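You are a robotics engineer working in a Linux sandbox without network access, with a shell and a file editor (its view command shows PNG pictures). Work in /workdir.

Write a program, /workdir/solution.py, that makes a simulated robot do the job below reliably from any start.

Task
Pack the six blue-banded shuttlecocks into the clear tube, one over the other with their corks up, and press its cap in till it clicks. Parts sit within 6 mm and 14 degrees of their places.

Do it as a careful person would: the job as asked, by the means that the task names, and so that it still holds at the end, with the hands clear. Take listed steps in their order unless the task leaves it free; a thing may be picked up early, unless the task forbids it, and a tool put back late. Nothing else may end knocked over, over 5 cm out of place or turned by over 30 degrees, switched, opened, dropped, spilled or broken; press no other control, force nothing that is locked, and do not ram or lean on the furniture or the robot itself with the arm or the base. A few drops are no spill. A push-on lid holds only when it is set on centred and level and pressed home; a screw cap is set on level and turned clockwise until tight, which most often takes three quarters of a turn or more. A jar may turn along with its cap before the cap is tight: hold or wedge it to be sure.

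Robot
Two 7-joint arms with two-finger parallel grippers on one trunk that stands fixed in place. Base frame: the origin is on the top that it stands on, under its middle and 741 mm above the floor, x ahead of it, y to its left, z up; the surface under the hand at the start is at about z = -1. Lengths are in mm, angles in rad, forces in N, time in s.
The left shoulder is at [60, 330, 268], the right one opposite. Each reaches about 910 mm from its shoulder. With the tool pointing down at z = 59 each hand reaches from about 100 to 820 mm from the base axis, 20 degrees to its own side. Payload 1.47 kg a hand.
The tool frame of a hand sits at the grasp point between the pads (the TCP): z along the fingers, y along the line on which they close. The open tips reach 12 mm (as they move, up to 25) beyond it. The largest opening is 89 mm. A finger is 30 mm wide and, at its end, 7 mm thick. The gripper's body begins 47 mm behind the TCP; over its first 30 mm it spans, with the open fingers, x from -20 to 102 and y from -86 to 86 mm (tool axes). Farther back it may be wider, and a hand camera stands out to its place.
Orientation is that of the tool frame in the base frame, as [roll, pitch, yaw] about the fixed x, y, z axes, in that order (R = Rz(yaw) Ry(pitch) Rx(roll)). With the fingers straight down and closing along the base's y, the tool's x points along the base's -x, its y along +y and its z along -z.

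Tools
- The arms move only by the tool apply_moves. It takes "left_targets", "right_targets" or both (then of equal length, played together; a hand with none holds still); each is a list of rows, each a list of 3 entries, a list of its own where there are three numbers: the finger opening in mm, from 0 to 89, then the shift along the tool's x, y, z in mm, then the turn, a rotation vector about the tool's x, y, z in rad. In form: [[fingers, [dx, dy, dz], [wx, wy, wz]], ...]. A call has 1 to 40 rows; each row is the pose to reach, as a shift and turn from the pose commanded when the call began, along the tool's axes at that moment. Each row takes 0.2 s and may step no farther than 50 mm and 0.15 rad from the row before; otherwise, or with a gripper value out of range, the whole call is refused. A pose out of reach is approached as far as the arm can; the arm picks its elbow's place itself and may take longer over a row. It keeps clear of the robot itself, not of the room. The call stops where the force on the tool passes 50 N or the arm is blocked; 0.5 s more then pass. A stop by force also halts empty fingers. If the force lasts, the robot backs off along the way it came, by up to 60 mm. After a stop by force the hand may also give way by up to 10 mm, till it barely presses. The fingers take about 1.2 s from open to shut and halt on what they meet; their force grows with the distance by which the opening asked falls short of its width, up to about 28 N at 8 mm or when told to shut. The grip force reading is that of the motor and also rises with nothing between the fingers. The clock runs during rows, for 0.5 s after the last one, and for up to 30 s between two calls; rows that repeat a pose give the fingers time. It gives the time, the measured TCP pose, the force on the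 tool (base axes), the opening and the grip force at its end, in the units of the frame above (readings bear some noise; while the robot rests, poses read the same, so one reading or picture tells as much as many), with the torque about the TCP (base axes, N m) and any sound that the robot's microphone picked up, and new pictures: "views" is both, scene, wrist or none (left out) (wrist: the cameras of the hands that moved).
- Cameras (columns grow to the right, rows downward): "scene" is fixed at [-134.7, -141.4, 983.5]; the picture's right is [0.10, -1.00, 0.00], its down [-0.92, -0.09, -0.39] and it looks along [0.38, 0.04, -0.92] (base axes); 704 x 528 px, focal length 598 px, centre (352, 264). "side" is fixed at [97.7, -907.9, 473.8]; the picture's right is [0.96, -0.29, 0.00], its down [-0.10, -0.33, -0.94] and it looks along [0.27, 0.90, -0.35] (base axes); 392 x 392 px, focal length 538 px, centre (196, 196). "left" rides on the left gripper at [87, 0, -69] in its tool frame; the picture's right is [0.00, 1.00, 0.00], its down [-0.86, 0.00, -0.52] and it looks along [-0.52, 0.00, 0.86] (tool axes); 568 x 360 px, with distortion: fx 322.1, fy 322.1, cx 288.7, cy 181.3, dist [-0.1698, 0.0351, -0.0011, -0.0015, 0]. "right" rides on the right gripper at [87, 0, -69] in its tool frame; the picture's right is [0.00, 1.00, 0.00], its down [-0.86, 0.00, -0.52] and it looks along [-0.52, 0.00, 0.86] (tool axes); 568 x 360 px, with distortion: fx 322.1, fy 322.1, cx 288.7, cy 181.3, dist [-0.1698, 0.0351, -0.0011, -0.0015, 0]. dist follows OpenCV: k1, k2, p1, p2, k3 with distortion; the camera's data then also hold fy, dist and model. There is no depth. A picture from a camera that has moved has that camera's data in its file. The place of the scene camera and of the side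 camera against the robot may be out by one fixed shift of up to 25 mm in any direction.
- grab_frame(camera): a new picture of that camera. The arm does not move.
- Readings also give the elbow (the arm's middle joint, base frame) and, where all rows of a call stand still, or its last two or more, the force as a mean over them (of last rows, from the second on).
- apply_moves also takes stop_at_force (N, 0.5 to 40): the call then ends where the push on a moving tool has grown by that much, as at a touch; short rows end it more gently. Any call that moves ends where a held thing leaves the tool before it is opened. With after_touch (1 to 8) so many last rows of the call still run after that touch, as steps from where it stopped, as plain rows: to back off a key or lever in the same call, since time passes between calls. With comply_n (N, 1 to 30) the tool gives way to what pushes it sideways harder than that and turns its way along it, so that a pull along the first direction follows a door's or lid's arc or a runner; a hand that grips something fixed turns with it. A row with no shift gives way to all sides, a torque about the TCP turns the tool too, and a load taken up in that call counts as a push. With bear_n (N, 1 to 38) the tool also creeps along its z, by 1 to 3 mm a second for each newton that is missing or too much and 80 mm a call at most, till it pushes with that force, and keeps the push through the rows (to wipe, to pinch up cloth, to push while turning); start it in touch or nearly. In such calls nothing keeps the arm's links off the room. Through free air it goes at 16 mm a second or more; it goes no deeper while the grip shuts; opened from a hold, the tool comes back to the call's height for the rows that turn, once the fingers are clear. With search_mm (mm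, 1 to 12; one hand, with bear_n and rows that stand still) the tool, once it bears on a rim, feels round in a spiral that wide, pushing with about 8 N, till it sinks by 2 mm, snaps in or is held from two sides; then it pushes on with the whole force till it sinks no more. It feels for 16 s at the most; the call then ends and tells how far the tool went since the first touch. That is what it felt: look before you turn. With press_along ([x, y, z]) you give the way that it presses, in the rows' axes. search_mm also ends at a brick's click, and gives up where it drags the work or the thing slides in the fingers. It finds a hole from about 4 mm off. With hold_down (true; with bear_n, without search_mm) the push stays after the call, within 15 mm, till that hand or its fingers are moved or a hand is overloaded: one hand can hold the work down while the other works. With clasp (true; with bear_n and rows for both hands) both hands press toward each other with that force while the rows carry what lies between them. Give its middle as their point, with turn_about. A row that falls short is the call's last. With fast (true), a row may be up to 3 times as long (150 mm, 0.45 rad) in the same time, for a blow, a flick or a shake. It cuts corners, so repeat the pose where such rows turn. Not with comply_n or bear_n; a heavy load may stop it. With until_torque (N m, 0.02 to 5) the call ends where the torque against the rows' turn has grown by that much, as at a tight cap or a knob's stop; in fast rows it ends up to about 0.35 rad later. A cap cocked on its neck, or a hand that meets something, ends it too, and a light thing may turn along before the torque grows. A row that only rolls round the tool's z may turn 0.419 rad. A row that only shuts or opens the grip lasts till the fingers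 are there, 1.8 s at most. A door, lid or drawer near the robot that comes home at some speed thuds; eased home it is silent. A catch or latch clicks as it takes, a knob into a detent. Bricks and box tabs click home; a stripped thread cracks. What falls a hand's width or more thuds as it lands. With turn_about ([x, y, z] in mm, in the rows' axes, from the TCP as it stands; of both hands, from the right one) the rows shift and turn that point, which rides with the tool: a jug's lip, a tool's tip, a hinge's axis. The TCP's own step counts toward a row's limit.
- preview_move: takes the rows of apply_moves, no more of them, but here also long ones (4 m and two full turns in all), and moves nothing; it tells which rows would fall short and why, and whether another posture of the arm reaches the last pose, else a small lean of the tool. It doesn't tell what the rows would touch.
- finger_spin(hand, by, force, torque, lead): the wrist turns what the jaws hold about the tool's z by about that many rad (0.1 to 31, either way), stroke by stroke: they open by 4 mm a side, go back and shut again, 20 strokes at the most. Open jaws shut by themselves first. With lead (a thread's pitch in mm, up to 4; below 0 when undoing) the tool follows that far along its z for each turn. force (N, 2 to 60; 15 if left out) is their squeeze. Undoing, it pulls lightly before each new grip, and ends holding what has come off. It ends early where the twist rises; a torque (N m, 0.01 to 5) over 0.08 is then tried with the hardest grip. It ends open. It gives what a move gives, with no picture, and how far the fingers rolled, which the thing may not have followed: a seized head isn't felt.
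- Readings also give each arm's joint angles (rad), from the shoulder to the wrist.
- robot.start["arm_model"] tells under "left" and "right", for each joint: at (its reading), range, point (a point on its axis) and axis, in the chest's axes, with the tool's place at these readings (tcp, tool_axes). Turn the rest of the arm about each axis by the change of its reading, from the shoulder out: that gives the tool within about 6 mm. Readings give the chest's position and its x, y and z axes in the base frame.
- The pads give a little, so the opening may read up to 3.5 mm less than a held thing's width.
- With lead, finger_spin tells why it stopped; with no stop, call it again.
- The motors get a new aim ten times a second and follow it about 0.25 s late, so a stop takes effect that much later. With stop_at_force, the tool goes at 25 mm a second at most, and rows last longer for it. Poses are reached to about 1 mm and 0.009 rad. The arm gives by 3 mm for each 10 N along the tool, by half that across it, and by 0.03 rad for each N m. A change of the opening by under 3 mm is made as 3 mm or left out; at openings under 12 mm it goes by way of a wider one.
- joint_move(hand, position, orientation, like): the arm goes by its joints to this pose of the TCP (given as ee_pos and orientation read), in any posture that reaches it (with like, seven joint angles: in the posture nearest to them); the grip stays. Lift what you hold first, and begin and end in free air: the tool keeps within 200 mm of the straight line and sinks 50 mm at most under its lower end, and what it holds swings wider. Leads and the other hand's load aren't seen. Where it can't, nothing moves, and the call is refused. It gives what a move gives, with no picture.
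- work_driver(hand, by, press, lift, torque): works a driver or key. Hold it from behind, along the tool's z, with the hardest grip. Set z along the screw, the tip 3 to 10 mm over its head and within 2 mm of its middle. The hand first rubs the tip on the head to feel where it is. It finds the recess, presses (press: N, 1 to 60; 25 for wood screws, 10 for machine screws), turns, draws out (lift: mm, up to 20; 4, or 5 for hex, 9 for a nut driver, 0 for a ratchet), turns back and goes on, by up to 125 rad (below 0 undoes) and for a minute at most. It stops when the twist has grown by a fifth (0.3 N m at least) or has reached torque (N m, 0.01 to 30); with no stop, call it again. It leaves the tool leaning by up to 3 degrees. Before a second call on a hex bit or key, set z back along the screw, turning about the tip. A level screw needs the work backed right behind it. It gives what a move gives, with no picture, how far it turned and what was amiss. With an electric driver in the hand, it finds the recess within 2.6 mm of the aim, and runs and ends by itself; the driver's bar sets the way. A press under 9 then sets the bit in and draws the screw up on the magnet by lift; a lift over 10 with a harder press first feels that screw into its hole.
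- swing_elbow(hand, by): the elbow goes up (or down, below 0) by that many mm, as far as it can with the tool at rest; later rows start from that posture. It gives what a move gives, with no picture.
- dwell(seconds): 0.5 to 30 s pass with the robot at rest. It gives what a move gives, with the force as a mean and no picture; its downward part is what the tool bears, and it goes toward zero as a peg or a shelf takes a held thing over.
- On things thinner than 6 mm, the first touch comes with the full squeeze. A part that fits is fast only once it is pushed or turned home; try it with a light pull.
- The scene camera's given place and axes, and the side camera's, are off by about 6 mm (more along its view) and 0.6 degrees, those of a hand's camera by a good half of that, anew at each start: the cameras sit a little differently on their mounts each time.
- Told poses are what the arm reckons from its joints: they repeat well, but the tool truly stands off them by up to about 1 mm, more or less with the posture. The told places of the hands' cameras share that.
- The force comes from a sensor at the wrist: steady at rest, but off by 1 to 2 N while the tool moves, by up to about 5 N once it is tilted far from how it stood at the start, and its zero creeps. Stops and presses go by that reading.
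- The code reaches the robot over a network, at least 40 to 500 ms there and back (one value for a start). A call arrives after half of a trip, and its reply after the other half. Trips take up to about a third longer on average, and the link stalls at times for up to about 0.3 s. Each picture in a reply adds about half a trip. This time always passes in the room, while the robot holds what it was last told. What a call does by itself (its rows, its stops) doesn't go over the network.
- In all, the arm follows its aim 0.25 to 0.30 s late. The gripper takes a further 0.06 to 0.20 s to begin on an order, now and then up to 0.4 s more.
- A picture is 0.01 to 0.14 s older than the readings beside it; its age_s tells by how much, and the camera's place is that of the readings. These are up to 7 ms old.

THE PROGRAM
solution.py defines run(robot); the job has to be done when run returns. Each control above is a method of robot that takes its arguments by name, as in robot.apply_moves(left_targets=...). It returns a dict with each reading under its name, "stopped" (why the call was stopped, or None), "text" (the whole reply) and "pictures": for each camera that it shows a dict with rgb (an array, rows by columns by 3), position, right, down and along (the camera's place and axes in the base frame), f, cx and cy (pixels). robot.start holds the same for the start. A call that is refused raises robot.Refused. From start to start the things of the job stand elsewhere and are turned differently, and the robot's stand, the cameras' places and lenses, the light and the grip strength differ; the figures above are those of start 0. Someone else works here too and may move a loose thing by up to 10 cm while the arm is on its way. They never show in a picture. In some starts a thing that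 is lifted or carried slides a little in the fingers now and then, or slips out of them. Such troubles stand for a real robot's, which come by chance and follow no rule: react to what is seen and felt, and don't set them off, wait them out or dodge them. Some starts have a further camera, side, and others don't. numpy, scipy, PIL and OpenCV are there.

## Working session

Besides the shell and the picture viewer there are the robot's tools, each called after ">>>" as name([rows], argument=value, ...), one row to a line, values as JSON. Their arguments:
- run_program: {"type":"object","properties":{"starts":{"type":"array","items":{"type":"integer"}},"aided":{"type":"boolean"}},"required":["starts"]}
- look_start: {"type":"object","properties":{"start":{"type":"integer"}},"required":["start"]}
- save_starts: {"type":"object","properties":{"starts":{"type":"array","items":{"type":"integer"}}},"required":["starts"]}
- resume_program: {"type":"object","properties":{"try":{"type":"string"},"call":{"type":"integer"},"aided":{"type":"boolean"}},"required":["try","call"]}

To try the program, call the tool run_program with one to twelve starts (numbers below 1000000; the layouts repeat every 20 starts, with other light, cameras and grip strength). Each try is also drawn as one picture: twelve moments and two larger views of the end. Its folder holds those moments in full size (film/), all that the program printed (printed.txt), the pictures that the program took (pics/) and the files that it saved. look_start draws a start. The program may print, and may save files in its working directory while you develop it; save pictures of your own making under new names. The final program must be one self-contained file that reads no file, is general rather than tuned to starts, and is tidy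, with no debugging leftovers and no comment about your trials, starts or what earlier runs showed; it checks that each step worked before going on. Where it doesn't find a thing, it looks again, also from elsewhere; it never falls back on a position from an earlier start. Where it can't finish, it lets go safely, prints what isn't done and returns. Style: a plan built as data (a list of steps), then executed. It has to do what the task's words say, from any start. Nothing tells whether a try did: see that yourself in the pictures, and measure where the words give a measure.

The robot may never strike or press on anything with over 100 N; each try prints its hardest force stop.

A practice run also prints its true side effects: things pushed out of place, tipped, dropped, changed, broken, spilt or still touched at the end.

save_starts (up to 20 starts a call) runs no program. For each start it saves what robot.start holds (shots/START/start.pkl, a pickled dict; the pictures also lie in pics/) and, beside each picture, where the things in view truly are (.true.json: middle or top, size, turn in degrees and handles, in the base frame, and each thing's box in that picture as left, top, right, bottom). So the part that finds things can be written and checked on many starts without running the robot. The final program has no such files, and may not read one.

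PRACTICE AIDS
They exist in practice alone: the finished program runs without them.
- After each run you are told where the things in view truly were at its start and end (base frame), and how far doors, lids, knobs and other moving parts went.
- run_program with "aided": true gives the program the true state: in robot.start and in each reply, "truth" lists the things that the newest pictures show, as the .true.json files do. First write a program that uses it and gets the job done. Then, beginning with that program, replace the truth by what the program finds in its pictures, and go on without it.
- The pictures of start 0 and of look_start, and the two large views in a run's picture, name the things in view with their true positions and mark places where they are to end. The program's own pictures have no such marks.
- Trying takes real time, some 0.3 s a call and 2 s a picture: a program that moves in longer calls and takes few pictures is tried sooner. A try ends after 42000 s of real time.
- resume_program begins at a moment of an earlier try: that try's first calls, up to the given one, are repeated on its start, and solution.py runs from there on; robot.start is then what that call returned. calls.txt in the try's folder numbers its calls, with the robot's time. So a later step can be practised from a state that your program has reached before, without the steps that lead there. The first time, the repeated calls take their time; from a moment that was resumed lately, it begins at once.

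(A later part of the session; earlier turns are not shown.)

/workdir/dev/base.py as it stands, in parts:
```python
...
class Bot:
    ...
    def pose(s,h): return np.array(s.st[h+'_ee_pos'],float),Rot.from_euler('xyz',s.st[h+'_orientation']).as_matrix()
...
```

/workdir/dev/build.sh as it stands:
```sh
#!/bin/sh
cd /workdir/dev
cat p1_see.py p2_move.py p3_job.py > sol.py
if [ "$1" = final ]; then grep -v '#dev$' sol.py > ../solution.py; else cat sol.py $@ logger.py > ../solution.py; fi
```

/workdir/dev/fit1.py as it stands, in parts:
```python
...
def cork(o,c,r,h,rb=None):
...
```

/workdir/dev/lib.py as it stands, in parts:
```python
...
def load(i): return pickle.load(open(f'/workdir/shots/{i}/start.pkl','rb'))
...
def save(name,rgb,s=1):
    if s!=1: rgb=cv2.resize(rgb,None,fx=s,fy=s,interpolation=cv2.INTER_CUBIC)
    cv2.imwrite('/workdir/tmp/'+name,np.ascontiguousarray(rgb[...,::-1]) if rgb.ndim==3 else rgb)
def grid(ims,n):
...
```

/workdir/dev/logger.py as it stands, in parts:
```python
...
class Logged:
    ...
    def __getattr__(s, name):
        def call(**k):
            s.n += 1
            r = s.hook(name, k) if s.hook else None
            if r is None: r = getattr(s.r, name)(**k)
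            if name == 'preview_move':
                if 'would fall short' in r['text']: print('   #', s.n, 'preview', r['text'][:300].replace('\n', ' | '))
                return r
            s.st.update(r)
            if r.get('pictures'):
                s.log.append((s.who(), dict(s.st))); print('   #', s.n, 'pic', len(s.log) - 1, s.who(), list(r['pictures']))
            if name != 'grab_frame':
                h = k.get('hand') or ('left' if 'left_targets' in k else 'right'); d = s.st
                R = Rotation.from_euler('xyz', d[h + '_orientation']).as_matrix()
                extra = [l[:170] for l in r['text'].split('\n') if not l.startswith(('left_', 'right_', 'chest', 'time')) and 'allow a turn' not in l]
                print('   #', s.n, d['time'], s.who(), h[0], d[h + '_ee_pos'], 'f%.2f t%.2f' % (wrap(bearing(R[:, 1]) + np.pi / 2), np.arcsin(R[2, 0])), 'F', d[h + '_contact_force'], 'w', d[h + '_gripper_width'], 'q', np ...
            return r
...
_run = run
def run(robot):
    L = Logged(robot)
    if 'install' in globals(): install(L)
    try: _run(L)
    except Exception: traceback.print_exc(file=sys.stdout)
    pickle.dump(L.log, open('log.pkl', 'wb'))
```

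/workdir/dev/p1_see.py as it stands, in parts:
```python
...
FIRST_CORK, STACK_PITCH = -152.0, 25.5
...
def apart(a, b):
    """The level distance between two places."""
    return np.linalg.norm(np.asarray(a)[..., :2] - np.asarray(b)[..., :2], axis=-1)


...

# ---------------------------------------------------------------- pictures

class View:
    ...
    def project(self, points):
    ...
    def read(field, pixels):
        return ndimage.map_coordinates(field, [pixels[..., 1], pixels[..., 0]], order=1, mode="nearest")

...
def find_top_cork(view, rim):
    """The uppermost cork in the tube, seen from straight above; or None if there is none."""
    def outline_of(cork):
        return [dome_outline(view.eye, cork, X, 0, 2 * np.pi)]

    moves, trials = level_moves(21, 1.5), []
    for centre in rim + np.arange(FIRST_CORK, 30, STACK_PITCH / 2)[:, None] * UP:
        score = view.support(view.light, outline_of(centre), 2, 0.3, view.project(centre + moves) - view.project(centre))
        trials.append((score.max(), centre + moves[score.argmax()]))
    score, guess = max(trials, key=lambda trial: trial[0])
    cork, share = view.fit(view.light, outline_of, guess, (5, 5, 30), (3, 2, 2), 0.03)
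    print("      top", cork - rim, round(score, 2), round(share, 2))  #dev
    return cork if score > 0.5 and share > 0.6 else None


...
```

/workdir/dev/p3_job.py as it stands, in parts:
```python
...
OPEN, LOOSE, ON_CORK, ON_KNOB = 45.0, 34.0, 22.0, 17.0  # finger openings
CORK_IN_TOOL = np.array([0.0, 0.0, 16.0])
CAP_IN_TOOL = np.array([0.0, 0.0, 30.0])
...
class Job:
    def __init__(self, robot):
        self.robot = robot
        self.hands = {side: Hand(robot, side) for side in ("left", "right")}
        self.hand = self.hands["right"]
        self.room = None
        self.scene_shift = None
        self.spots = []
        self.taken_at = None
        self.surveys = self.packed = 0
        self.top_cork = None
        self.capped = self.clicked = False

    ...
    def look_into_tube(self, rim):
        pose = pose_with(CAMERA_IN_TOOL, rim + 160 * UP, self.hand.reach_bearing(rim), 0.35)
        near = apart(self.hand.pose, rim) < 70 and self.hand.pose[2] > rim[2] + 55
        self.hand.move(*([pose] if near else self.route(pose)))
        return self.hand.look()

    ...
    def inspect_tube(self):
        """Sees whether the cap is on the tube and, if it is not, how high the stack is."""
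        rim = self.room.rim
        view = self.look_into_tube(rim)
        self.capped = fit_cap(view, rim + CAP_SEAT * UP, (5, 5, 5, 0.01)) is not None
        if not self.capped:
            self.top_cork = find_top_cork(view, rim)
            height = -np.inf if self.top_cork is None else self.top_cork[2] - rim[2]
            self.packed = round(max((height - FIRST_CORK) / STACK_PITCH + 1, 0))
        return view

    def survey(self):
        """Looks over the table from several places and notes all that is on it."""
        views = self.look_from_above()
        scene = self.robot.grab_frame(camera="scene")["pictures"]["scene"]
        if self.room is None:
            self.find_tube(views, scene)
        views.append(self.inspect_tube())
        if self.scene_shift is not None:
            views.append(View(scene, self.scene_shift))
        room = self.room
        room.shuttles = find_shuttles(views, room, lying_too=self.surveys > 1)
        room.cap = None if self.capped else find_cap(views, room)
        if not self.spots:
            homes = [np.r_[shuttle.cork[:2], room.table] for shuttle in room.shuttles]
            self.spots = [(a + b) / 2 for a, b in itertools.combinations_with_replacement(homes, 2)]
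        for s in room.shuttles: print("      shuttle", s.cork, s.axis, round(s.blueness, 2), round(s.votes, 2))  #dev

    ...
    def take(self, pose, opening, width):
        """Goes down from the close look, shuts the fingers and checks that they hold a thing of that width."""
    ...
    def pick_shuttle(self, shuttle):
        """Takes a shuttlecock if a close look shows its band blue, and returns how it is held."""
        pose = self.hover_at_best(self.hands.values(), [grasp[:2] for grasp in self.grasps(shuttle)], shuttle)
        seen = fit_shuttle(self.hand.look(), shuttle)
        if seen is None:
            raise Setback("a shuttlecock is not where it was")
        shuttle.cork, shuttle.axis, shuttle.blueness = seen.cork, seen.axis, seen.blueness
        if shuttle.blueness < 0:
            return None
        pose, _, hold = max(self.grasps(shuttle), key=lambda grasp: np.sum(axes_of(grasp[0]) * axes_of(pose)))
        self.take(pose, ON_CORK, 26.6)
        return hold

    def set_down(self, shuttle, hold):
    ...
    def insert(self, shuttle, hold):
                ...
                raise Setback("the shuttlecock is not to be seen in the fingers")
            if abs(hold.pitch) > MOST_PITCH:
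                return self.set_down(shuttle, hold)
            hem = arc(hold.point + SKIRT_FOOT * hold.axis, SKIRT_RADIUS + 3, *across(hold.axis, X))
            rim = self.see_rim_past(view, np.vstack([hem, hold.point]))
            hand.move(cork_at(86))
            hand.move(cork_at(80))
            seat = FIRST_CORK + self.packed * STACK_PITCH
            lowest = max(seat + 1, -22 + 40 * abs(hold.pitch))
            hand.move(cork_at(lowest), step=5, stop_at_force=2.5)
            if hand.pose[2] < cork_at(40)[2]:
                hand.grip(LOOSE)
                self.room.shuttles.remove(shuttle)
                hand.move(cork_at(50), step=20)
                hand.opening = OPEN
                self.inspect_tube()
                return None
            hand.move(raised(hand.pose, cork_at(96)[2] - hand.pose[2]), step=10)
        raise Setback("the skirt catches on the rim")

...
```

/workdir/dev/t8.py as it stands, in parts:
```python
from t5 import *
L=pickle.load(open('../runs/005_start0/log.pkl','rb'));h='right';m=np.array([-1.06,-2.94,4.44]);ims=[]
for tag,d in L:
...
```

>>> run_program(starts=[0], aided=true)

```text
start 0: the program ran to its end; ended at 76 s after 38 calls; force stops 0; side effects: none; picture: runs/010_start0/film.png
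truly, at the start (base frame, mm): 
truly, at the end (base frame, mm): 
ed; the commanded pose now lies on the row's line, as far along as the tool got"]
      cap seat 0.11786044965248266
   # 25 54.2 set_cap/grip r [360.6, -138.9, 271.1] f0.57 t0.03 F [0.2, 0.0, 0.2] w 33.6 q [ 0.4 -0.4  0.2  2.3  0.1  1.2 -0.1] 
   # 26 55.4 carry_out/set_cap r [359.9, -139.2, 301.6] f0.56 t0.03 F [0.2, -0.1, -0.1] w 33.6 q [ 0.4 -0.4  0.2  2.3  0.1  1.3 -0.1] 
   # 27 56.8 inspect_tube/look_into_tube r [312.1, -170.1, 297.7] f0.57 t0.35 F [0.0, 0.5, 0.4] w 33.6 q [ 0.4 -1.   0.1  2.7  0.1  1.1 -0.1] 
   # 28 pic 9 inspect_tube/look_into_tube ['right']
      cap [ 361.7 -138.   235.4] [0.6 0.6 0.2] -0.1 1.0 0.72
== press the cap in
   # 29 58.2 carry_out/press_cap r [361.4, -137.9, 296.2] f0.57 t-0.00 F [0.2, 0.0, 0.1] w 33.6 q [ 0.4 -0.4  0.2  2.2  0.1  1.3 -0.1] 
   # 30 62.6 carry_out/press_cap r [361.6, -138.0, 264.4] f0.57 t-0.00 F [-0.2, -0.2, 0.9] w 33.6 q [ 0.4 -0.4  0.2  2.3  0.1  1.2 -0.1] ["stopped in row 19 (right hand): the force on the tool changed by as much as was asked; the commanded pose now lies on the row's line, as far along as the tool got"]
      touch 2.2269110384665964
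   # 31 64.8 carry_out/press_cap r [362.0, -137.5, 263.9] f0.57 t0.00 F [-1.5, -1.1, 10.4] w 33.6 q [ 0.4 -0.4  0.2  2.3  0.1  1.2 -0.1] 
   # 32 67.0 carry_out/press_cap r [362.2, -137.6, 263.0] f0.57 t0.00 F [-3.3, -1.7, 16.0] w 34.4 q [ 0.4 -0.4  0.2  2.3  0.1  1.2 -0.1] ['heard: snap']
   # 33 68.0 carry_out/press_cap r [360.9, -138.2, 262.9] f0.57 t0.00 F [-0.3, 0.1, 8.9] w 33.6 q [ 0.4 -0.4  0.2  2.3  0.1  1.2 -0.1] 
   # 34 69.3 carry_out/press_cap r [360.1, -138.2, 263.5] f0.57 t0.01 F [0.3, 0.0, 1.5] w 33.6 q [ 0.4 -0.4  0.2  2.3  0.1  1.2 -0.1] ["stopped in row 4 (right hand): the force on the tool changed by as much as was asked; the commanded pose now lies on the row's line, as far along as the tool got"]
      touch 1.3269110384666192
   # 35 70.7 carry_out/press_cap r [361.3, -139.2, 296.2] f0.57 t-0.01 F [0.1, 0.1, 0.1] w 33.6 q [ 0.4 -0.4  0.2  2.2  0.1  1.3 -0.1] 
   # 36 72.1 inspect_tube/look_into_tube r [311.9, -169.6, 297.5] f0.57 t0.35 F [0.2, 0.3, 0.2] w 33.6 q [ 0.4 -1.   0.1  2.7  0.1  1.1 -0.1] 
   # 37 pic 10 inspect_tube/look_into_tube ['right']
      cap [ 360.8 -138.   234.5] [-0.3  0.5 -0.7] -0.1 1.0 0.72
== take the hands away
   # 38 76.0 carry_out/park r [333.1, -517.3, 416.9] f-0.60 t-0.00 F [0.4, 0.2, 0.0] w 33.6 q [-0.2 -0.5 -0.3  1.9 -0.1  1.7  0.2] 
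Done: the shuttlecocks are packed and the cap has clicked home.
```

```bash
cd /workdir && head -64 runs/010_start0/printed.txt | cut -c1-180; cd dev; cat > pics.py <<'E'
import sys,pickle,lib,glob
L=pickle.load(open(glob.glob(f'/workdir/runs/{sys.argv[1]}')[0]+'/log.pkl','rb'))
g=lambda i:list(L[i][1]['pictures'].values())[0]['rgb'].copy()
import cv2
ims=[]
for i in sys.argv[2:]:
    a=g(int(i));
    if a.shape[0]>360:a=cv2.resize(a,None,fx=360/a.shape[0],fy=360/a.shape[0],interpolation=cv2.INTER_AREA)
    cv2.putText(a,i,(4,20),0,.7,(255,255,0),2);ims.append(a)
lib.save('a.png',lib.grid(ims,min(3,len(ims))))
E
python pics.py 010_start0 6 8 10
```

```text
== look over the table
   # 1 7.4 use/park r [332.9, -515.9, 418.4] f-0.60 t0.00 F [0.0, -0.1, 0.1] w 88.8 q [-0.1 -0.5 -0.4  1.9 -0.2  1.7  0.2] 
   # 2 14.0 survey/look_from_above l [429.9, 170.1, 440.0] f-0.00 t0.20 F [0.0, 0.1, 0.2] w 44.8 q [ 0.1 -0.4  0.2  1.8  0.   1.5  0.4] 
   # 3 pic 1 survey/look_from_above ['left']
      mount [ 1.1  3.4 -1.6]
   # 4 18.2 use/park l [332.3, 515.9, 418.4] f0.60 t-0.00 F [0.0, -0.1, -0.1] w 44.8 q [-0.2 -0.5 -0.3  1.9 -0.1  1.7  0.1] 
   # 5 20.8 survey/look_from_above r [430.8, -420.9, 438.9] f-0.01 t0.20 F [-0.1, 0.0, 0.2] w 45.2 q [ 0.1 -0.5 -0.3  1.9 -0.1  1.5 -0.1] 
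   # 6 pic 2 survey/look_from_above ['right']
      mount [-0.9 -2.9  4.8]
   # 7 24.6 survey/look_from_above r [428.2, -109.6, 440.2] f0.00 t0.20 F [0.1, 0.0, 0.2] w 45.2 q [ 0.3 -0.3  0.2  1.7 -0.   1.5  0.5] 
   # 8 pic 3 survey/look_from_above ['right']
      mount [-0.9 -3.   4.3]
   # 9 pic 4 carry_out/survey ['scene']
   # 10 28.1 find_tube/look_into_tube r [313.1, -168.1, 299.1] f0.57 t0.35 F [0.1, 0.2, 0.3] w 45.2 q [ 0.5 -0.9  0.   2.7  0.   1.1 -0. ] 
   # 11 pic 5 find_tube/look_into_tube ['right']
      mount [-1.1 -2.8  4.7]
      rim [ 361.1 -138.5  232.2] [array([ 361.2, -137. ,  234.4]), array([ 362.1, -141.8,  235.4]), array([ 360. , -132.7,  235.6]), array([ 350.7, -159.9,  246.5])] [ 10.4  21.4 -
   # 12 29.8 inspect_tube/look_into_tube r [312.0, -169.3, 298.3] f0.57 t0.35 F [0.1, 0.3, 0.5] w 45.2 q [ 0.5 -1.   0.   2.7  0.   1.1 -0. ] 
   # 13 pic 6 inspect_tube/look_into_tube ['right']
      cap [ 361.1 -138.4  228.5] [ 0.1  0.1 -6.7] 0.0 1.0 0.11
      top [-2.5  1.  22.6] 0.71 0.92
      cap votes [([132.0, -12.0], 1.75), ([536.0, -294.0], 0.15), ([540.0, -266.0], 0.11)]
      shuttle [ 402.  -232.    70.2] [0. 0. 1.] 0.32 2.15
      shuttle [ 410.  -354.    70.2] [0. 0. 1.] 0.25 1.67
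      shuttle [ 206.  -234.    70.2] [0. 0. 1.] 0.21 1.09
      shuttle [370.  -16.   70.2] [0. 0. 1.] -0.15 1.07
      shuttle [ 272.  -362.    70.2] [0. 0. 1.] -0.1 0.98
      shuttle [372.  106.   70.2] [0. 0. 1.] 0.12 0.65
      shuttle [254.   26.   70.2] [0. 0. 1.] 0.15 0.57
      shuttle [ 188.  -132.    70.2] [0. 0. 1.] 0.09 0.55
== pack shuttlecock 1
== pack shuttlecock 2
== pack shuttlecock 3
== pack shuttlecock 4
== pack shuttlecock 5
== pack shuttlecock 6
== set the cap on the tube
      chose right [132.  -12.   37.7] [0.0, 0.0] 106 of 12 gap 17 roll 1.3
   # 15 35.3 set_cap/hover_at_best r [131.0, -13.1, 87.5] f0.00 t-0.01 F [0.2, 0.1, 0.0] w 45.2 q [ 0.4 -0.4  1.   2.7  0.5  0.7  1. ] 
   # 16 pic 7 carry_out/set_cap ['right']
      cap [132.1  -9.9   8.4] [0.1 2.1 0.8] 0.0 1.0 0.74
   # 17 37.0 set_cap/take r [132.6, -9.7, 50.8] f0.00 t0.00 F [0.0, -0.1, 0.2] w 45.2 q [ 0.3 -0.2  1.1  2.7  0.4  0.5  1.1] 
   # 18 39.2 set_cap/take r [131.5, -9.8, 38.1] f0.00 t-0.01 F [0.0, 0.3, 0.0] w 45.2 q [ 0.2 -0.1  1.2  2.7  0.3  0.5  1.2] 
   # 19 41.4 take/grip r [131.6, -9.8, 38.1] f0.00 t-0.01 F [-0.2, 0.1, 0.0] w 23.6 q [ 0.2 -0.1  1.2  2.7  0.3  0.5  1.2] 
      expect [ 0.7  0.1 29.7]
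   # 20 46.0 carry_out/set_cap r [360.2, -139.1, 355.1] f0.57 t-0.00 F [0.1, -0.2, 0.0] w 23.2 q [ 0.4 -0.4  0.1  2.1  0.1  1.5 -0.1] 
   # 21 pic 8 carry_out/set_cap ['right']
      cap [ 360.  -138.9  319.4] [-0.8 -0.  -6. ] -1.4 1.0 0.7
      held cap Hold(point=array([ 0. , -0.3, 35.7]), pitch=np.float64(-0.024629232612904308), skew=0.0)
      rim off [-0.3  0.2  0.3]
   # 22 47.3 carry_out/set_cap r [360.1, -138.8, 296.0] f0.57 t0.03 F [0.1, 0.2, -0.2] w 23.2 q [ 0.4 -0.4  0.1  2.3  0.1  1.3 -0.1] 
   # 23 48.3 carry_out/set_cap r [360.2, -139.1, 287.9] f0.57 t0.03 F [0.0, 0.0, -0.2] w 23.2 q [ 0.4 -0.4  0.2  2.3  0.1  1.3 -0.1] 
   # 24 52.8 carry_out/set_cap r [360.6, -138.9, 271.2] f0.57 t0.03 F [-0.1, -0.1, 0.8] w 23.2 q [ 0.4 -0.4  0.2  2.3  0.1  1.2 -0.1] ["stopped in row 20 (right hand): the force on
      cap seat 0.11786044965248266
   # 25 54.2 set_cap/grip r [360.6, -138.9, 271.1] f0.57 t0.03 F [0.2, 0.0, 0.2] w 33.6 q [ 0.4 -0.4  0.2  2.3  0.1  1.2 -0.1] 
   # 26 55.4 carry_out/set_cap r [359.9, -139.2, 301.6] f0.56 t0.03 F [0.2, -0.1, -0.1] w 33.6 q [ 0.4 -0.4  0.2  2.3  0.1  1.3 -0.1] 
   # 27 56.8 inspect_tube/look_into_tube r [312.1, -170.1, 297.7] f0.57 t0.35 F [0.0, 0.5, 0.4] w 33.6 q [ 0.4 -1.   0.1  2.7  0.1  1.1 -0.1] 
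   # 28 pic 9 inspect_tube/look_into_tube ['right']
      cap [ 361.7 -138.   235.4] [0.6 0.6 0.2] -0.1 1.0 0.72
== press the cap in
   # 29 58.2 carry_out/press_cap r [361.4, -137.9, 296.2] f0.57 t-0.00 F [0.2, 0.0, 0.1] w 33.6 q [ 0.4 -0.4  0.2  2.2  0.1  1.3 -0.1] 
   # 30 62.6 carry_out/press_cap r [361.6, -138.0, 264.4] f0.57 t-0.00 F [-0.2, -0.2, 0.9] w 33.6 q [ 0.4 -0.4  0.2  2.3  0.1  1.2 -0.1] ["stopped in row 19 (right hand): the force
      touch 2.2269110384665964
   # 31 64.8 carry_out/press_cap r [362.0, -137.5, 263.9] f0.57 t0.00 F [-1.5, -1.1, 10.4] w 33.6 q [ 0.4 -0.4  0.2  2.3  0.1  1.2 -0.1] 
```

View /workdir/tmp/a.png

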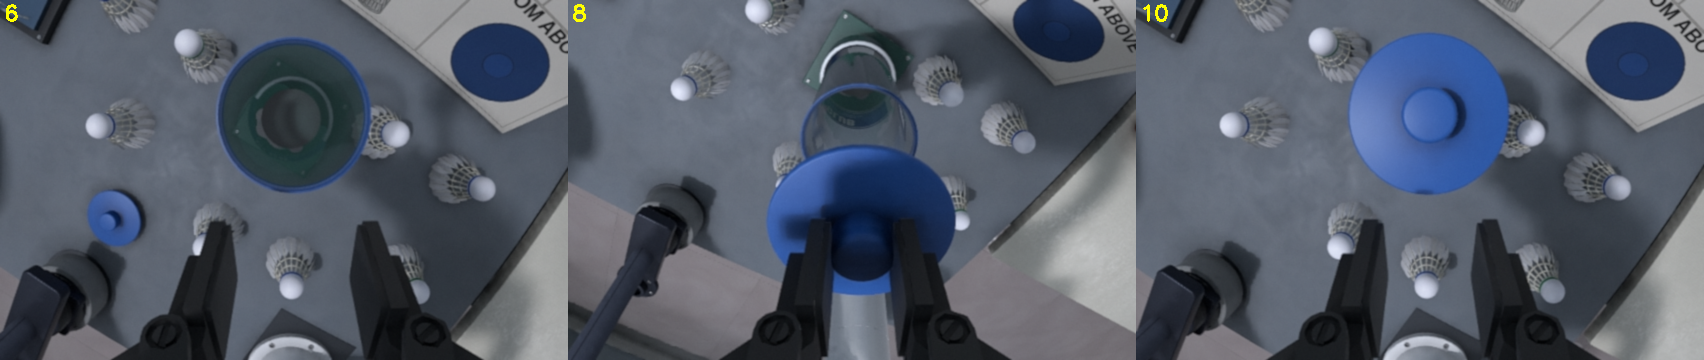

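```bash
cd /workdir/dev && cat > ed.py <<'E'
def sub(f,*pairs):
    s=open('/workdir/dev/'+f).read()
    for a,b in zip(pairs[::2],pairs[1::2]):
        assert s.count(a)==1,(s.count(a),a)
        s=s.replace(a,b)
    open('/workdir/dev/'+f,'w').write(s)
def between(f,a,b,new):
    s=open('/workdir/dev/'+f).read();i=s.index(a);j=s.index(b,i) if b else len(s)
    open('/workdir/dev/'+f,'w').write(s[:i]+new+s[j:])
E
python - <<'E'
from ed import *
sub('p1_see.py','''    print("      top", cork - rim, round(score, 2), round(share, 2))  #dev
    return cork if score > 0.5 and share > 0.6 else None''','''    brightness = view.read(view.light, view.project(cork[None]))[0] - np.median(view.light)
    print("      top", cork - rim, round(score, 2), round(share, 2), round(float(brightness), 2))  #dev
    return cork if score > 0.5 and share > 0.6 and brightness > 0 else None''')
sub('p3_job.py','''            self.packed = round(max((height - FIRST_CORK) / STACK_PITCH + 1, 0))''','''            self.packed = round(np.clip((height - FIRST_CORK) / STACK_PITCH + 1, self.packed, self.packed_at_most))''',
'self.surveys = self.packed = 0','self.surveys = self.packed = self.packed_at_most = 0',
'''        self.take(pose, ON_CORK, 26.6)
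''','''        self.take(pose, ON_CORK, 26.6)
        self.packed_at_most = self.packed + 1
''',
'''                self.room.shuttles.remove(shuttle)
''','''                self.room.shuttles.remove(shuttle)
                self.packed += 1
''',
'CORK_IN_TOOL = np.array([0.0, 0.0, 16.0])','CORK_IN_TOOL = np.array([0.0, 0.0, 12.0])',
'lowest = max(seat + 1, -22 + 40 * abs(hold.pitch))','lowest = max(seat + 1, -35 + 40 * abs(hold.pitch))',
'''        near = apart(self.hand.pose, rim) < 70 and self.hand.pose[2] > rim[2] + 55''','''        near = apart(self.hand.pose, rim) < 70 and self.hand.pose[2] > rim[2] + 50''',
'''                self.inspect_tube()
                return None''','''                self.inspect_tube()
                if "side" in self.robot.start["pictures"]: self.robot.grab_frame(camera="side")  #dev
                return None''')
E
cat > log.sh <<'E'
#!/bin/sh
# usage: log.sh RUN [width]  : all but the calls
grep -v '^   # ' /workdir/runs/$1/printed.txt | cut -c1-${2:-150}
E
chmod +x log.sh
python - <<'E'
from ed import *
sub('logger.py','''    try: _run(L)
    except Exception: traceback.print_exc(file=sys.stdout)
''','''    import io
    out = io.StringIO()
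    with contextlib.redirect_stdout(out):
        try: _run(L)
        except Exception: traceback.print_exc(file=sys.stdout)
    open('full.txt', 'w').write(out.getvalue())
    print('\\n'.join(l[:130] for l in out.getvalue().split('\\n') if l and not l.startswith(('   ', '=='))))
''',"extra = [l[:170]","extra = ['TOUCH' if 'as was asked' in l else l[:170]")
sub('log.sh','printed.txt','full.txt')
E
./build.sh
```

```text
(no output)
```

>>> run_program(starts=[0,1,2,4], aided=true)

```text
start 0: the program ran to its end; ended at 375 s after 227 calls; force stops 0; side effects: none; picture: runs/011_start0/film.png
truly, at the start (base frame, mm): 
truly, at the end (base frame, mm): blue-banded shuttlecock middle [362.0, -138.0, 78.0], turned -54.0 degrees; blue-banded shuttlecock middle [360.0, -138.0, 103.0], turned -54.0 degrees; blue-banded shuttlecock middle [357.0, -137.0, 153.0], turned 24.0 degrees; blue-banded shuttlecock middle [143.0, -110.0, 20.0], turned -165.0 degrees; blue-banded shuttlecock middle [363.0, -138.0, 53.0], turned -93.0 degrees; blue-banded shuttlecock middle [358.0, -138.0, 128.0], turned -91.0 degrees; blue tube cap middle [361.0, -138.0, 240.0], turned -32.0 degrees; bare shuttlecock head middle [337.0, 412.0, 52.0], turned -90.0 degrees; green-banded shuttlecock middle [278.0, -364.0, 41.0], turned 145.0 degrees; leaflet middle [576.0, 413.0, 132.0], turned -90.0 degrees; flight feather middle [359.0, 305.0, 36.0], turned 0.0 degrees; flight feather middle [298.0, 304.0, 36.0], turned 0.0 degrees
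pack shuttlecock 3: the skirt catches on the rim
pack shuttlecock 4: the skirt catches on the rim
pack shuttlecock 4: stopped in row 7 (right hand): the held thing left the tool; the commanded pose is now the measured one
Done: the shuttlecocks are packed and the cap has clicked home.

start 1: the program ran to its end; ended at 241 s after 112 calls; force stops 5, the hardest at 68 N; side effects: club tube is still touched; picture: runs/011_start1/film.png
truly, at the start (base frame, mm): 
truly, at the end (base frame, mm): 
pack shuttlecock 3: stopped in row 19 (right hand): the force on the tool passed its limit at 68 N (the readings are from after th
pack shuttlecock 3: stopped in row 13 (right hand): the force on the tool passed its limit at 61 N (the readings are from after th
pack shuttlecock 3: stopped in row 13 (right hand): the force on the tool passed its limit at 60 N (the readings are from after th
pack shuttlecock 3: stopped in row 13 (right hand): the force on the tool passed its limit at 61 N (the readings are from after th
pack shuttlecock 3: stopped in row 13 (right hand): the force on the tool passed its limit at 62 N (the readings are from after th
Not done: pack shuttlecock 3; pack shuttlecock 4; pack shuttlecock 5; pack shuttlecock 6; set the cap on the tube; press the cap i

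start 2: the program ran to its end; ended at 451 s after 196 calls; force stops 5, the hardest at 80 N; side effects: club tube is still touched; picture: runs/011_start2/film.png
truly, at the start (base frame, mm): 
truly, at the end (base frame, mm): blue-banded shuttlecock middle [309.0, -500.0, 285.0], turned -162.0 degrees; blue-banded shuttlecock middle [178.0, 49.0, 40.0], turned -25.0 degrees; blue-banded shuttlecock middle [269.0, 149.0, 40.0], turned 49.0 degrees; blue-banded shuttlecock middle [311.0, -501.0, 310.0], turned 78.0 degrees; blue-banded shuttlecock middle [306.0, -498.0, 261.0], turned 142.0 degrees; blue-banded shuttlecock middle [313.0, -502.0, 335.0], turned -131.0 degrees; blue tube cap middle [238.0, -120.0, 11.0], turned -127.0 degrees; clear tube middle [314.0, -503.0, 328.0], turned -161.0 degrees; leaflet middle [513.0, 456.0, 131.0], turned -85.0 degrees; bare shuttlecock head middle [275.0, 433.0, 51.0], turned -85.0 degrees; green-banded shuttlecock middle [283.0, -344.0, 40.0], turned 150.0 degrees; flight feather middle [306.0, 329.0, 35.0], turned 5.0 degrees; flight feather middle [245.0, 323.0, 35.0], turned 5.0 degrees; flight feather middle [308.0, 297.0, 35.0], turned 5.0 degrees; flight feather middle [248.0, 291.0, 35.0], turned 5.0 degrees
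pack shuttlecock 1: the skirt catches on the rim
pack shuttlecock 5: stopped in row 14 (right hand): the force on the tool passed its limit at 80 N (the readings are from after th
pack shuttlecock 5: stopped in row 14 (right hand): the force on the tool passed its limit at 62 N (the readings are from after th
pack shuttlecock 5: stopped in row 14 (right hand): the force on the tool passed its limit at 59 N (the readings are from after th
pack shuttlecock 5: stopped in row 16 (right hand): the force on the tool passed its limit at 66 N (the readings are from after th
pack shuttlecock 5: stopped in row 16 (right hand): the force on the tool passed its limit at 61 N (the readings are from after th
Not done: pack shuttlecock 5; pack shuttlecock 6; set the cap on the tube; press the cap in; take the hands away

start 4: the program ran to its end; ended at 245 s after 110 calls; force stops 5, the hardest at 78 N; side effects: club tube is still touched; picture: runs/011_start4/film.png
truly, at the start (base frame, mm): 
truly, at the end (base frame, mm): 
pack shuttlecock 3: stopped in row 13 (right hand): the force on the tool passed its limit at 60 N (the readings are from after th
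pack shuttlecock 3: stopped in row 13 (right hand): the force on the tool passed its limit at 78 N (the readings are from after th
pack shuttlecock 3: stopped in row 13 (right hand): the force on the tool passed its limit at 67 N (the readings are from after th
pack shuttlecock 3: stopped in row 13 (right hand): the force on the tool passed its limit at 66 N (the readings are from after th
pack shuttlecock 3: stopped in row 13 (right hand): the force on the tool passed its limit at 61 N (the readings are from after th
Not done: pack shuttlecock 3; pack shuttlecock 4; pack shuttlecock 5; pack shuttlecock 6; set the cap on the tube; press the cap i
```

```bash
cd /workdir && sed -n '30,125p' runs/011_start1/full.txt | cut -c1-170
```

```text
      chose right [ 328.1 -238.1   82.7] [5.5, -0.25] 107 of 38 gap 27 roll 0.8
   # 15 38.3 pick_shuttle/hover_at_best r [338.0, -247.2, 131.2] f-0.78 t-0.25 F [-0.2, -0.1, 0.2] w 44.8 q [ 0.2 -0.4 -0.   2.7  0.2  1.   0.8] 
   # 16 pic 7 pack/pick_shuttle ['right']
      fit [ 326.9 -238.3   71.2] [ 0.9 -2.3  0.1] [0.0, 0.49, 0.48]
   # 17 40.2 pick_shuttle/take r [330.7, -241.6, 95.0] f-0.78 t-0.25 F [0.1, 0.0, 0.0] w 44.8 q [ 0.2 -0.3 -0.   2.7  0.3  0.8  0.8] 
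   # 18 42.5 pick_shuttle/take r [328.6, -240.4, 82.9] f-0.79 t-0.25 F [0.0, -0.2, 0.2] w 44.8 q [ 0.2 -0.3 -0.   2.8  0.3  0.8  0.8] 
   # 19 44.1 take/grip r [328.6, -240.4, 82.9] f-0.79 t-0.25 F [0.2, 0.0, 0.3] w 25.9 q [ 0.2 -0.3 -0.   2.8  0.3  0.8  0.8] 
   # 20 49.4 pack/insert r [311.2, -135.9, 340.5] f0.66 t-0.25 F [0.0, -0.2, 0.1] w 25.9 q [ 0.6 -0.3  0.1  2.   0.   1.7 -0. ] 
   # 21 pic 8 pack/insert ['right']
      held [-6.7  0.1 21.8] [24.1 -0.5 -0.2] 0.64
      rim off [-0.2  0.1  0.4]
   # 22 51.2 pack/insert r [322.0, -129.4, 336.8] f0.66 t-0.42 F [0.2, -0.4, 0.0] w 25.9 q [ 0.6 -0.1  0.1  1.9  0.   1.8 -0. ] 
   # 23 52.2 pack/insert r [320.5, -129.8, 330.2] f0.66 t-0.42 F [0.1, -0.3, 0.0] w 25.9 q [ 0.6 -0.1  0.1  1.9  0.   1.8 -0. ] 
   # 24 57.1 pack/insert r [321.4, -129.0, 232.8] f0.66 t-0.42 F [0.5, -0.2, 0.6] w 25.9 q [ 0.5 -0.1  0.1  2.1  0.   1.6 -0. ] 
   # 25 63.0 insert/grip r [320.6, -129.7, 232.9] f0.66 t-0.43 F [-1.9, -2.2, 1.4] w 30.1 q [ 0.5 -0.1  0.1  2.1  0.   1.6 -0. ] ['heard: thud']
   # 26 64.6 pack/insert r [321.5, -128.1, 300.6] f0.65 t-0.42 F [0.0, -0.3, -0.1] w 34.0 q [ 0.5 -0.1  0.1  2.   0.   1.7 -0. ] 
   # 27 66.7 inspect_tube/look_into_tube r [264.0, -173.5, 298.3] f0.66 t0.35 F [0.0, 0.0, 0.4] w 45.2 q [ 0.6 -1.1  0.   2.7  0.1  1.2 -0.1] 
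   # 28 pic 9 inspect_tube/look_into_tube ['right']
      cap [ 309.3 -138.6  229.1] [-0.1 -0.6 -7. ] 0.0 1.0 -0.0
      top [  -1.4   -0.9 -122.3] 0.99 1.0 0.49
   # 29 pic 10 pack/insert ['side']
== pack shuttlecock 2
   # 30 71.2 use/park r [332.4, -516.4, 418.1] f-0.60 t0.00 F [0.1, 0.1, 0.0] w 45.2 q [ 0.  -0.5 -0.4  1.9 -0.2  1.7  0.2] 
   # 31 preview left hand would fall short: row 13, 14, 15, 16, 17 (row 13: the arm would meet the other arm; short by 6.0 mm and 0.0 rad; no clear posture reaches the la
   # 32 preview left hand would fall short: row 14, 15, 16, 17 (row 14: the arm would meet the other arm; short by 68.0 mm and 0.0 rad; another posture of the arm reaches
   # 33 preview left hand would fall short: row 14, 15, 16, 17 (row 14: the arm would meet the other arm; short by 64.0 mm and 0.0 rad; another posture of the arm reaches
   # 34 preview left hand would fall short: row 10, 11, 12, 13, 14, 15, 16, 17 (row 10: joint 7 at its end (1 is at the shoulder); short by 14.0 mm and 0.785 rad; another
   # 35 preview left hand would fall short: row 14, 15, 16, 17 (row 14: the arm would meet the other arm; short by 67.0 mm and 0.0 rad; another posture of the arm reaches
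   # 36 73.7 use/park l [332.5, 515.9, 418.7] f0.60 t0.00 F [-0.2, 0.2, -0.1] w 45.2 q [-0.1 -0.5 -0.3  1.9 -0.2  1.7  0.2] 
      chose right [ 152.6 -217.5   81.9] [1.05, -0.45] 104 of 45 gap 32 roll 0.1
   # 38 79.3 pick_shuttle/hover_at_best r [162.6, -198.5, 128.0] f1.05 t-0.45 F [0.0, -0.1, -0.2] w 45.2 q [ 0.7 -0.6  0.3  2.8  0.1  1.3 -0.2] 
   # 39 pic 11 pack/pick_shuttle ['right']
      fit [ 150.  -229.4   70.7] [ 0.  -7.4 -0.4] [0.0, 0.75, 0.49]
   # 40 81.3 pick_shuttle/take r [155.8, -219.7, 92.0] f1.05 t-0.45 F [0.0, -0.3, -0.3] w 45.2 q [ 0.7 -0.6  0.3  2.9  0.1  1.2 -0.2] 
   # 41 83.6 pick_shuttle/take r [152.2, -224.8, 81.5] f1.05 t-0.45 F [0.0, -0.4, -0.1] w 45.2 q [ 0.7 -0.6  0.3  3.   0.1  1.2 -0.2] 
   # 42 85.8 take/grip r [152.3, -224.7, 81.5] f1.05 t-0.45 F [0.1, -0.2, 0.1] w 27.2 q [ 0.7 -0.6  0.3  3.   0.1  1.2 -0.2] 
   # 43 89.5 pack/insert r [313.3, -134.5, 340.3] f0.66 t-0.45 F [0.0, -0.4, 0.0] w 27.2 q [ 0.5 -0.1  0.1  1.9  0.   1.9 -0. ] 
   # 44 pic 12 pack/insert ['right']
      held [ 3.4 -0.4  6.4] [23.9 -1.1 -6.6] 0.8
      rim off [-0.4 -0.6  1. ]
   # 45 91.0 pack/insert r [310.2, -140.4, 327.3] f0.65 t-0.42 F [0.0, -0.2, 0.0] w 27.2 q [ 0.5 -0.2  0.1  1.9  0.   1.8 -0. ] 
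   # 46 92.1 pack/insert r [308.9, -139.9, 321.3] f0.66 t-0.42 F [0.0, 0.0, 0.2] w 27.2 q [ 0.5 -0.2  0.1  2.   0.   1.8 -0. ] 
   # 47 97.0 pack/insert r [309.6, -140.4, 222.7] f0.66 t-0.42 F [-0.2, -0.3, -0.1] w 27.2 q [ 0.5 -0.2  0.1  2.2  0.   1.5 -0. ] 
   # 48 98.2 insert/grip r [309.7, -140.0, 223.5] f0.66 t-0.42 F [-0.4, 0.1, 2.1] w 31.7 q [ 0.5 -0.2  0.1  2.2  0.   1.5 -0. ] ['heard: thud']
   # 49 99.9 pack/insert r [309.7, -140.5, 291.2] f0.65 t-0.42 F [0.0, -0.1, -0.2] w 33.7 q [ 0.5 -0.2  0.1  2.   0.   1.7 -0. ] 
   # 50 101.9 inspect_tube/look_into_tube r [263.1, -173.8, 297.7] f0.65 t0.35 F [0.1, -0.2, -0.3] w 42.8 q [ 0.6 -1.1  0.1  2.7  0.1  1.2 -0.1] 
   # 51 pic 13 inspect_tube/look_into_tube ['right']
      cap [ 330.1 -132.   244.9] [20.7  5.9  8.8] 0.0 0.26 0.01
      top [  2.1   1.1 -31. ] 1.0 1.0 0.54
   # 52 pic 14 pack/insert ['side']
== pack shuttlecock 3
      chose right [396.   94.   83.1] [0.79, 0.0] 114 of 118 gap 70 roll 0.1
   # 54 106.8 pick_shuttle/hover_at_best r [404.9, 107.1, 214.3] f0.79 t0.08 F [-0.4, -0.4, 3.0] w 40.9 q [ 0.6  0.3  0.3  1.8 -0.1  1.   0.2] ['stops so far: 1, the hard
pack shuttlecock 3: stopped in row 19 (right hand): the force on the tool passed its limit at 68 N (the readings are from after the stop); the commanded pose is now the m
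   # 55 108.5 carry_out/free_hand r [405.0, 107.1, 344.1] f0.79 t0.07 F [0.0, 0.1, -0.8] w 40.9 q [ 0.6  0.2  0.3  1.4 -0.1  1.4  0.2] ['stops so far: 1, the hardest at 6
   # 56 114.6 use/park r [332.5, -516.0, 418.4] f-0.60 t0.00 F [0.0, -0.2, -0.7] w 40.0 q [-0.2 -0.5 -0.3  1.9 -0.1  1.7  0.2] ['stops so far: 1, the hardest at 68 N']
   # 57 118.0 survey/look_from_above l [384.7, 215.3, 440.3] f-0.00 t0.20 F [-0.4, 0.6, -0.3] w 45.2 q [ 0.2 -0.5  0.1  2.   0.   1.5  0.3] ['stops so far: 1, the hardest
   # 58 pic 15 survey/look_from_above ['left']
      mount [-5.8 -1.   6.8]
   # 59 122.0 use/park l [331.2, 515.2, 417.5] f0.60 t-0.00 F [-0.1, 0.1, 0.0] w 45.2 q [-0.1 -0.5 -0.3  1.9 -0.1  1.7  0.2] ['stops so far: 1, the hardest at 68 N']
   # 60 124.6 survey/look_from_above r [385.5, -375.1, 439.8] f-0.00 t0.20 F [-0.2, -0.4, -0.7] w 40.0 q [ 0.1 -0.6 -0.1  2.  -0.1  1.5 -0. ] ['stops so far: 1, the harde
   # 61 pic 16 survey/look_from_above ['right']
   # 62 128.3 survey/look_from_above r [383.4, -64.8, 441.4] f0.00 t0.20 F [0.1, -0.4, -0.5] w 40.0 q [ 0.2 -0.3  0.4  1.8  0.   1.5  0.6] ['stops so far: 1, the hardest 
   # 63 pic 17 survey/look_from_above ['right']
   # 64 pic 18 carry_out/survey ['scene']
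   # 65 131.7 inspect_tube/look_into_tube r [263.8, -174.0, 298.5] f0.66 t0.35 F [0.2, -0.3, -0.5] w 40.0 q [ 0.5 -1.1  0.1  2.7  0.1  1.2 -0.1] ['stops so far: 1, the ha
   # 66 pic 19 inspect_tube/look_into_tube ['right']
      cap [ 290.5 -153.5  230.5] [-18.8 -15.5  -5.6] 0.1 0.26 0.02
      top [-21.3 -11.3 -33.7] 0.83 1.0 0.47
      cap votes [([184.0, -112.0], 2.11)]
      shuttle [394.   98.   71.1] [0. 0. 1.] 0.15 1.01
      shuttle [ 300.  -408.    71.1] [0. 0. 1.] 0.27 0.96
      shuttle [348.  -16.   71.1] [0. 0. 1.] -0.11 0.94
      shuttle [224.  142.   71.1] [0. 0. 1.] 0.45 0.85
      shuttle [250.   -6.   71.1] [0. 0. 1.] 0.23 0.74
      shuttle [ 172.  -336.    71.1] [0. 0. 1.] -0.08 0.46
      chose right [250.   -6.   83.1] [1.05, 0.0] 117 of 96 gap 36 roll 0.0
   # 68 139.1 pick_shuttle/hover_at_best r [253.3, 4.7, 296.9] f1.05 t0.03 F [-0.2, -0.2, 1.6] w 40.0 q [ 0.7 -0.4  0.3  2.2  0.1  1.3 -0.1] ['stops so far: 2, the hardes
pack shuttlecock 3: stopped in row 13 (right hand): the force on the tool passed its limit at 61 N (the readings are from after the stop); the commanded pose is now the m
   # 69 140.3 carry_out/free_hand r [252.2, 3.9, 345.2] f1.05 t0.04 F [0.0, -0.2, -0.6] w 40.0 q [ 0.7 -0.4  0.3  2.1  0.1  1.4 -0.1] ['stops so far: 2, the hardest at 68
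   # 70 145.4 use/park r [333.0, -516.5, 418.4] f-0.60 t-0.00 F [0.0, -0.3, -0.6] w 40.0 q [-0.1 -0.5 -0.4  1.9 -0.2  1.7  0.2] ['stops so far: 2, the hardest at 68 N']
   # 71 149.4 survey/look_from_above l [385.1, 124.9, 440.8] f0.00 t0.20 F [0.1, 0.7, -0.2] w 45.2 q [ 0.2 -0.4  0.3  1.9  0.   1.5  0.5] ['stops so far: 2, the hardest a
   # 72 pic 20 survey/look_from_above ['left']
      mount [-6.3 -1.1  6.6]
   # 73 154.0 use/park l [332.5, 515.8, 419.2] f0.60 t0.00 F [-0.4, 0.1, 0.3] w 45.2 q [-0.2 -0.5 -0.3  1.9 -0.1  1.7  0.2] ['stops so far: 2, the hardest at 68 N']
   # 74 156.6 survey/look_from_above r [384.4, -464.9, 439.6] f-0.01 t0.20 F [0.0, -0.3, -0.6] w 40.0 q [ 0.1 -0.6 -0.4  2.  -0.2  1.5 -0.2] ['stops so far: 2, the hardes
   # 75 pic 21 survey/look_from_above ['right']
   # 76 160.3 survey/look_from_above r [384.3, -155.3, 441.0] f0.00 t0.20 F [0.3, -0.4, -0.7] w 40.0 q [ 0.3 -0.5  0.2  1.9  0.   1.5  0.5] ['stops so far: 2, the hardest
   # 77 pic 22 survey/look_from_above ['right']
   # 78 pic 23 carry_out/survey ['scene']
   # 79 163.7 inspect_tube/look_into_tube r [263.6, -172.8, 298.4] f0.66 t0.35 F [0.2, -0.2, -0.5] w 40.0 q [ 0.6 -1.1  0.1  2.7  0.1  1.2 -0.1] ['stops so far: 2, the ha
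   # 80 pic 24 inspect_tube/look_into_tube ['right']
      cap [ 307.2 -154.5  238.1] [ -2.2 -16.6   2. ] 0.0 0.19 0.01
      top [-21.8 -16.1 -33.6] 0.76 1.0 0.49
      cap votes [([182.0, -112.0], 2.14), ([450.0, -390.0], 0.09), ([448.0, -438.0], 0.08)]
      shuttle [348.  -18.   71.1] [0. 0. 1.] -0.11 1.28
```

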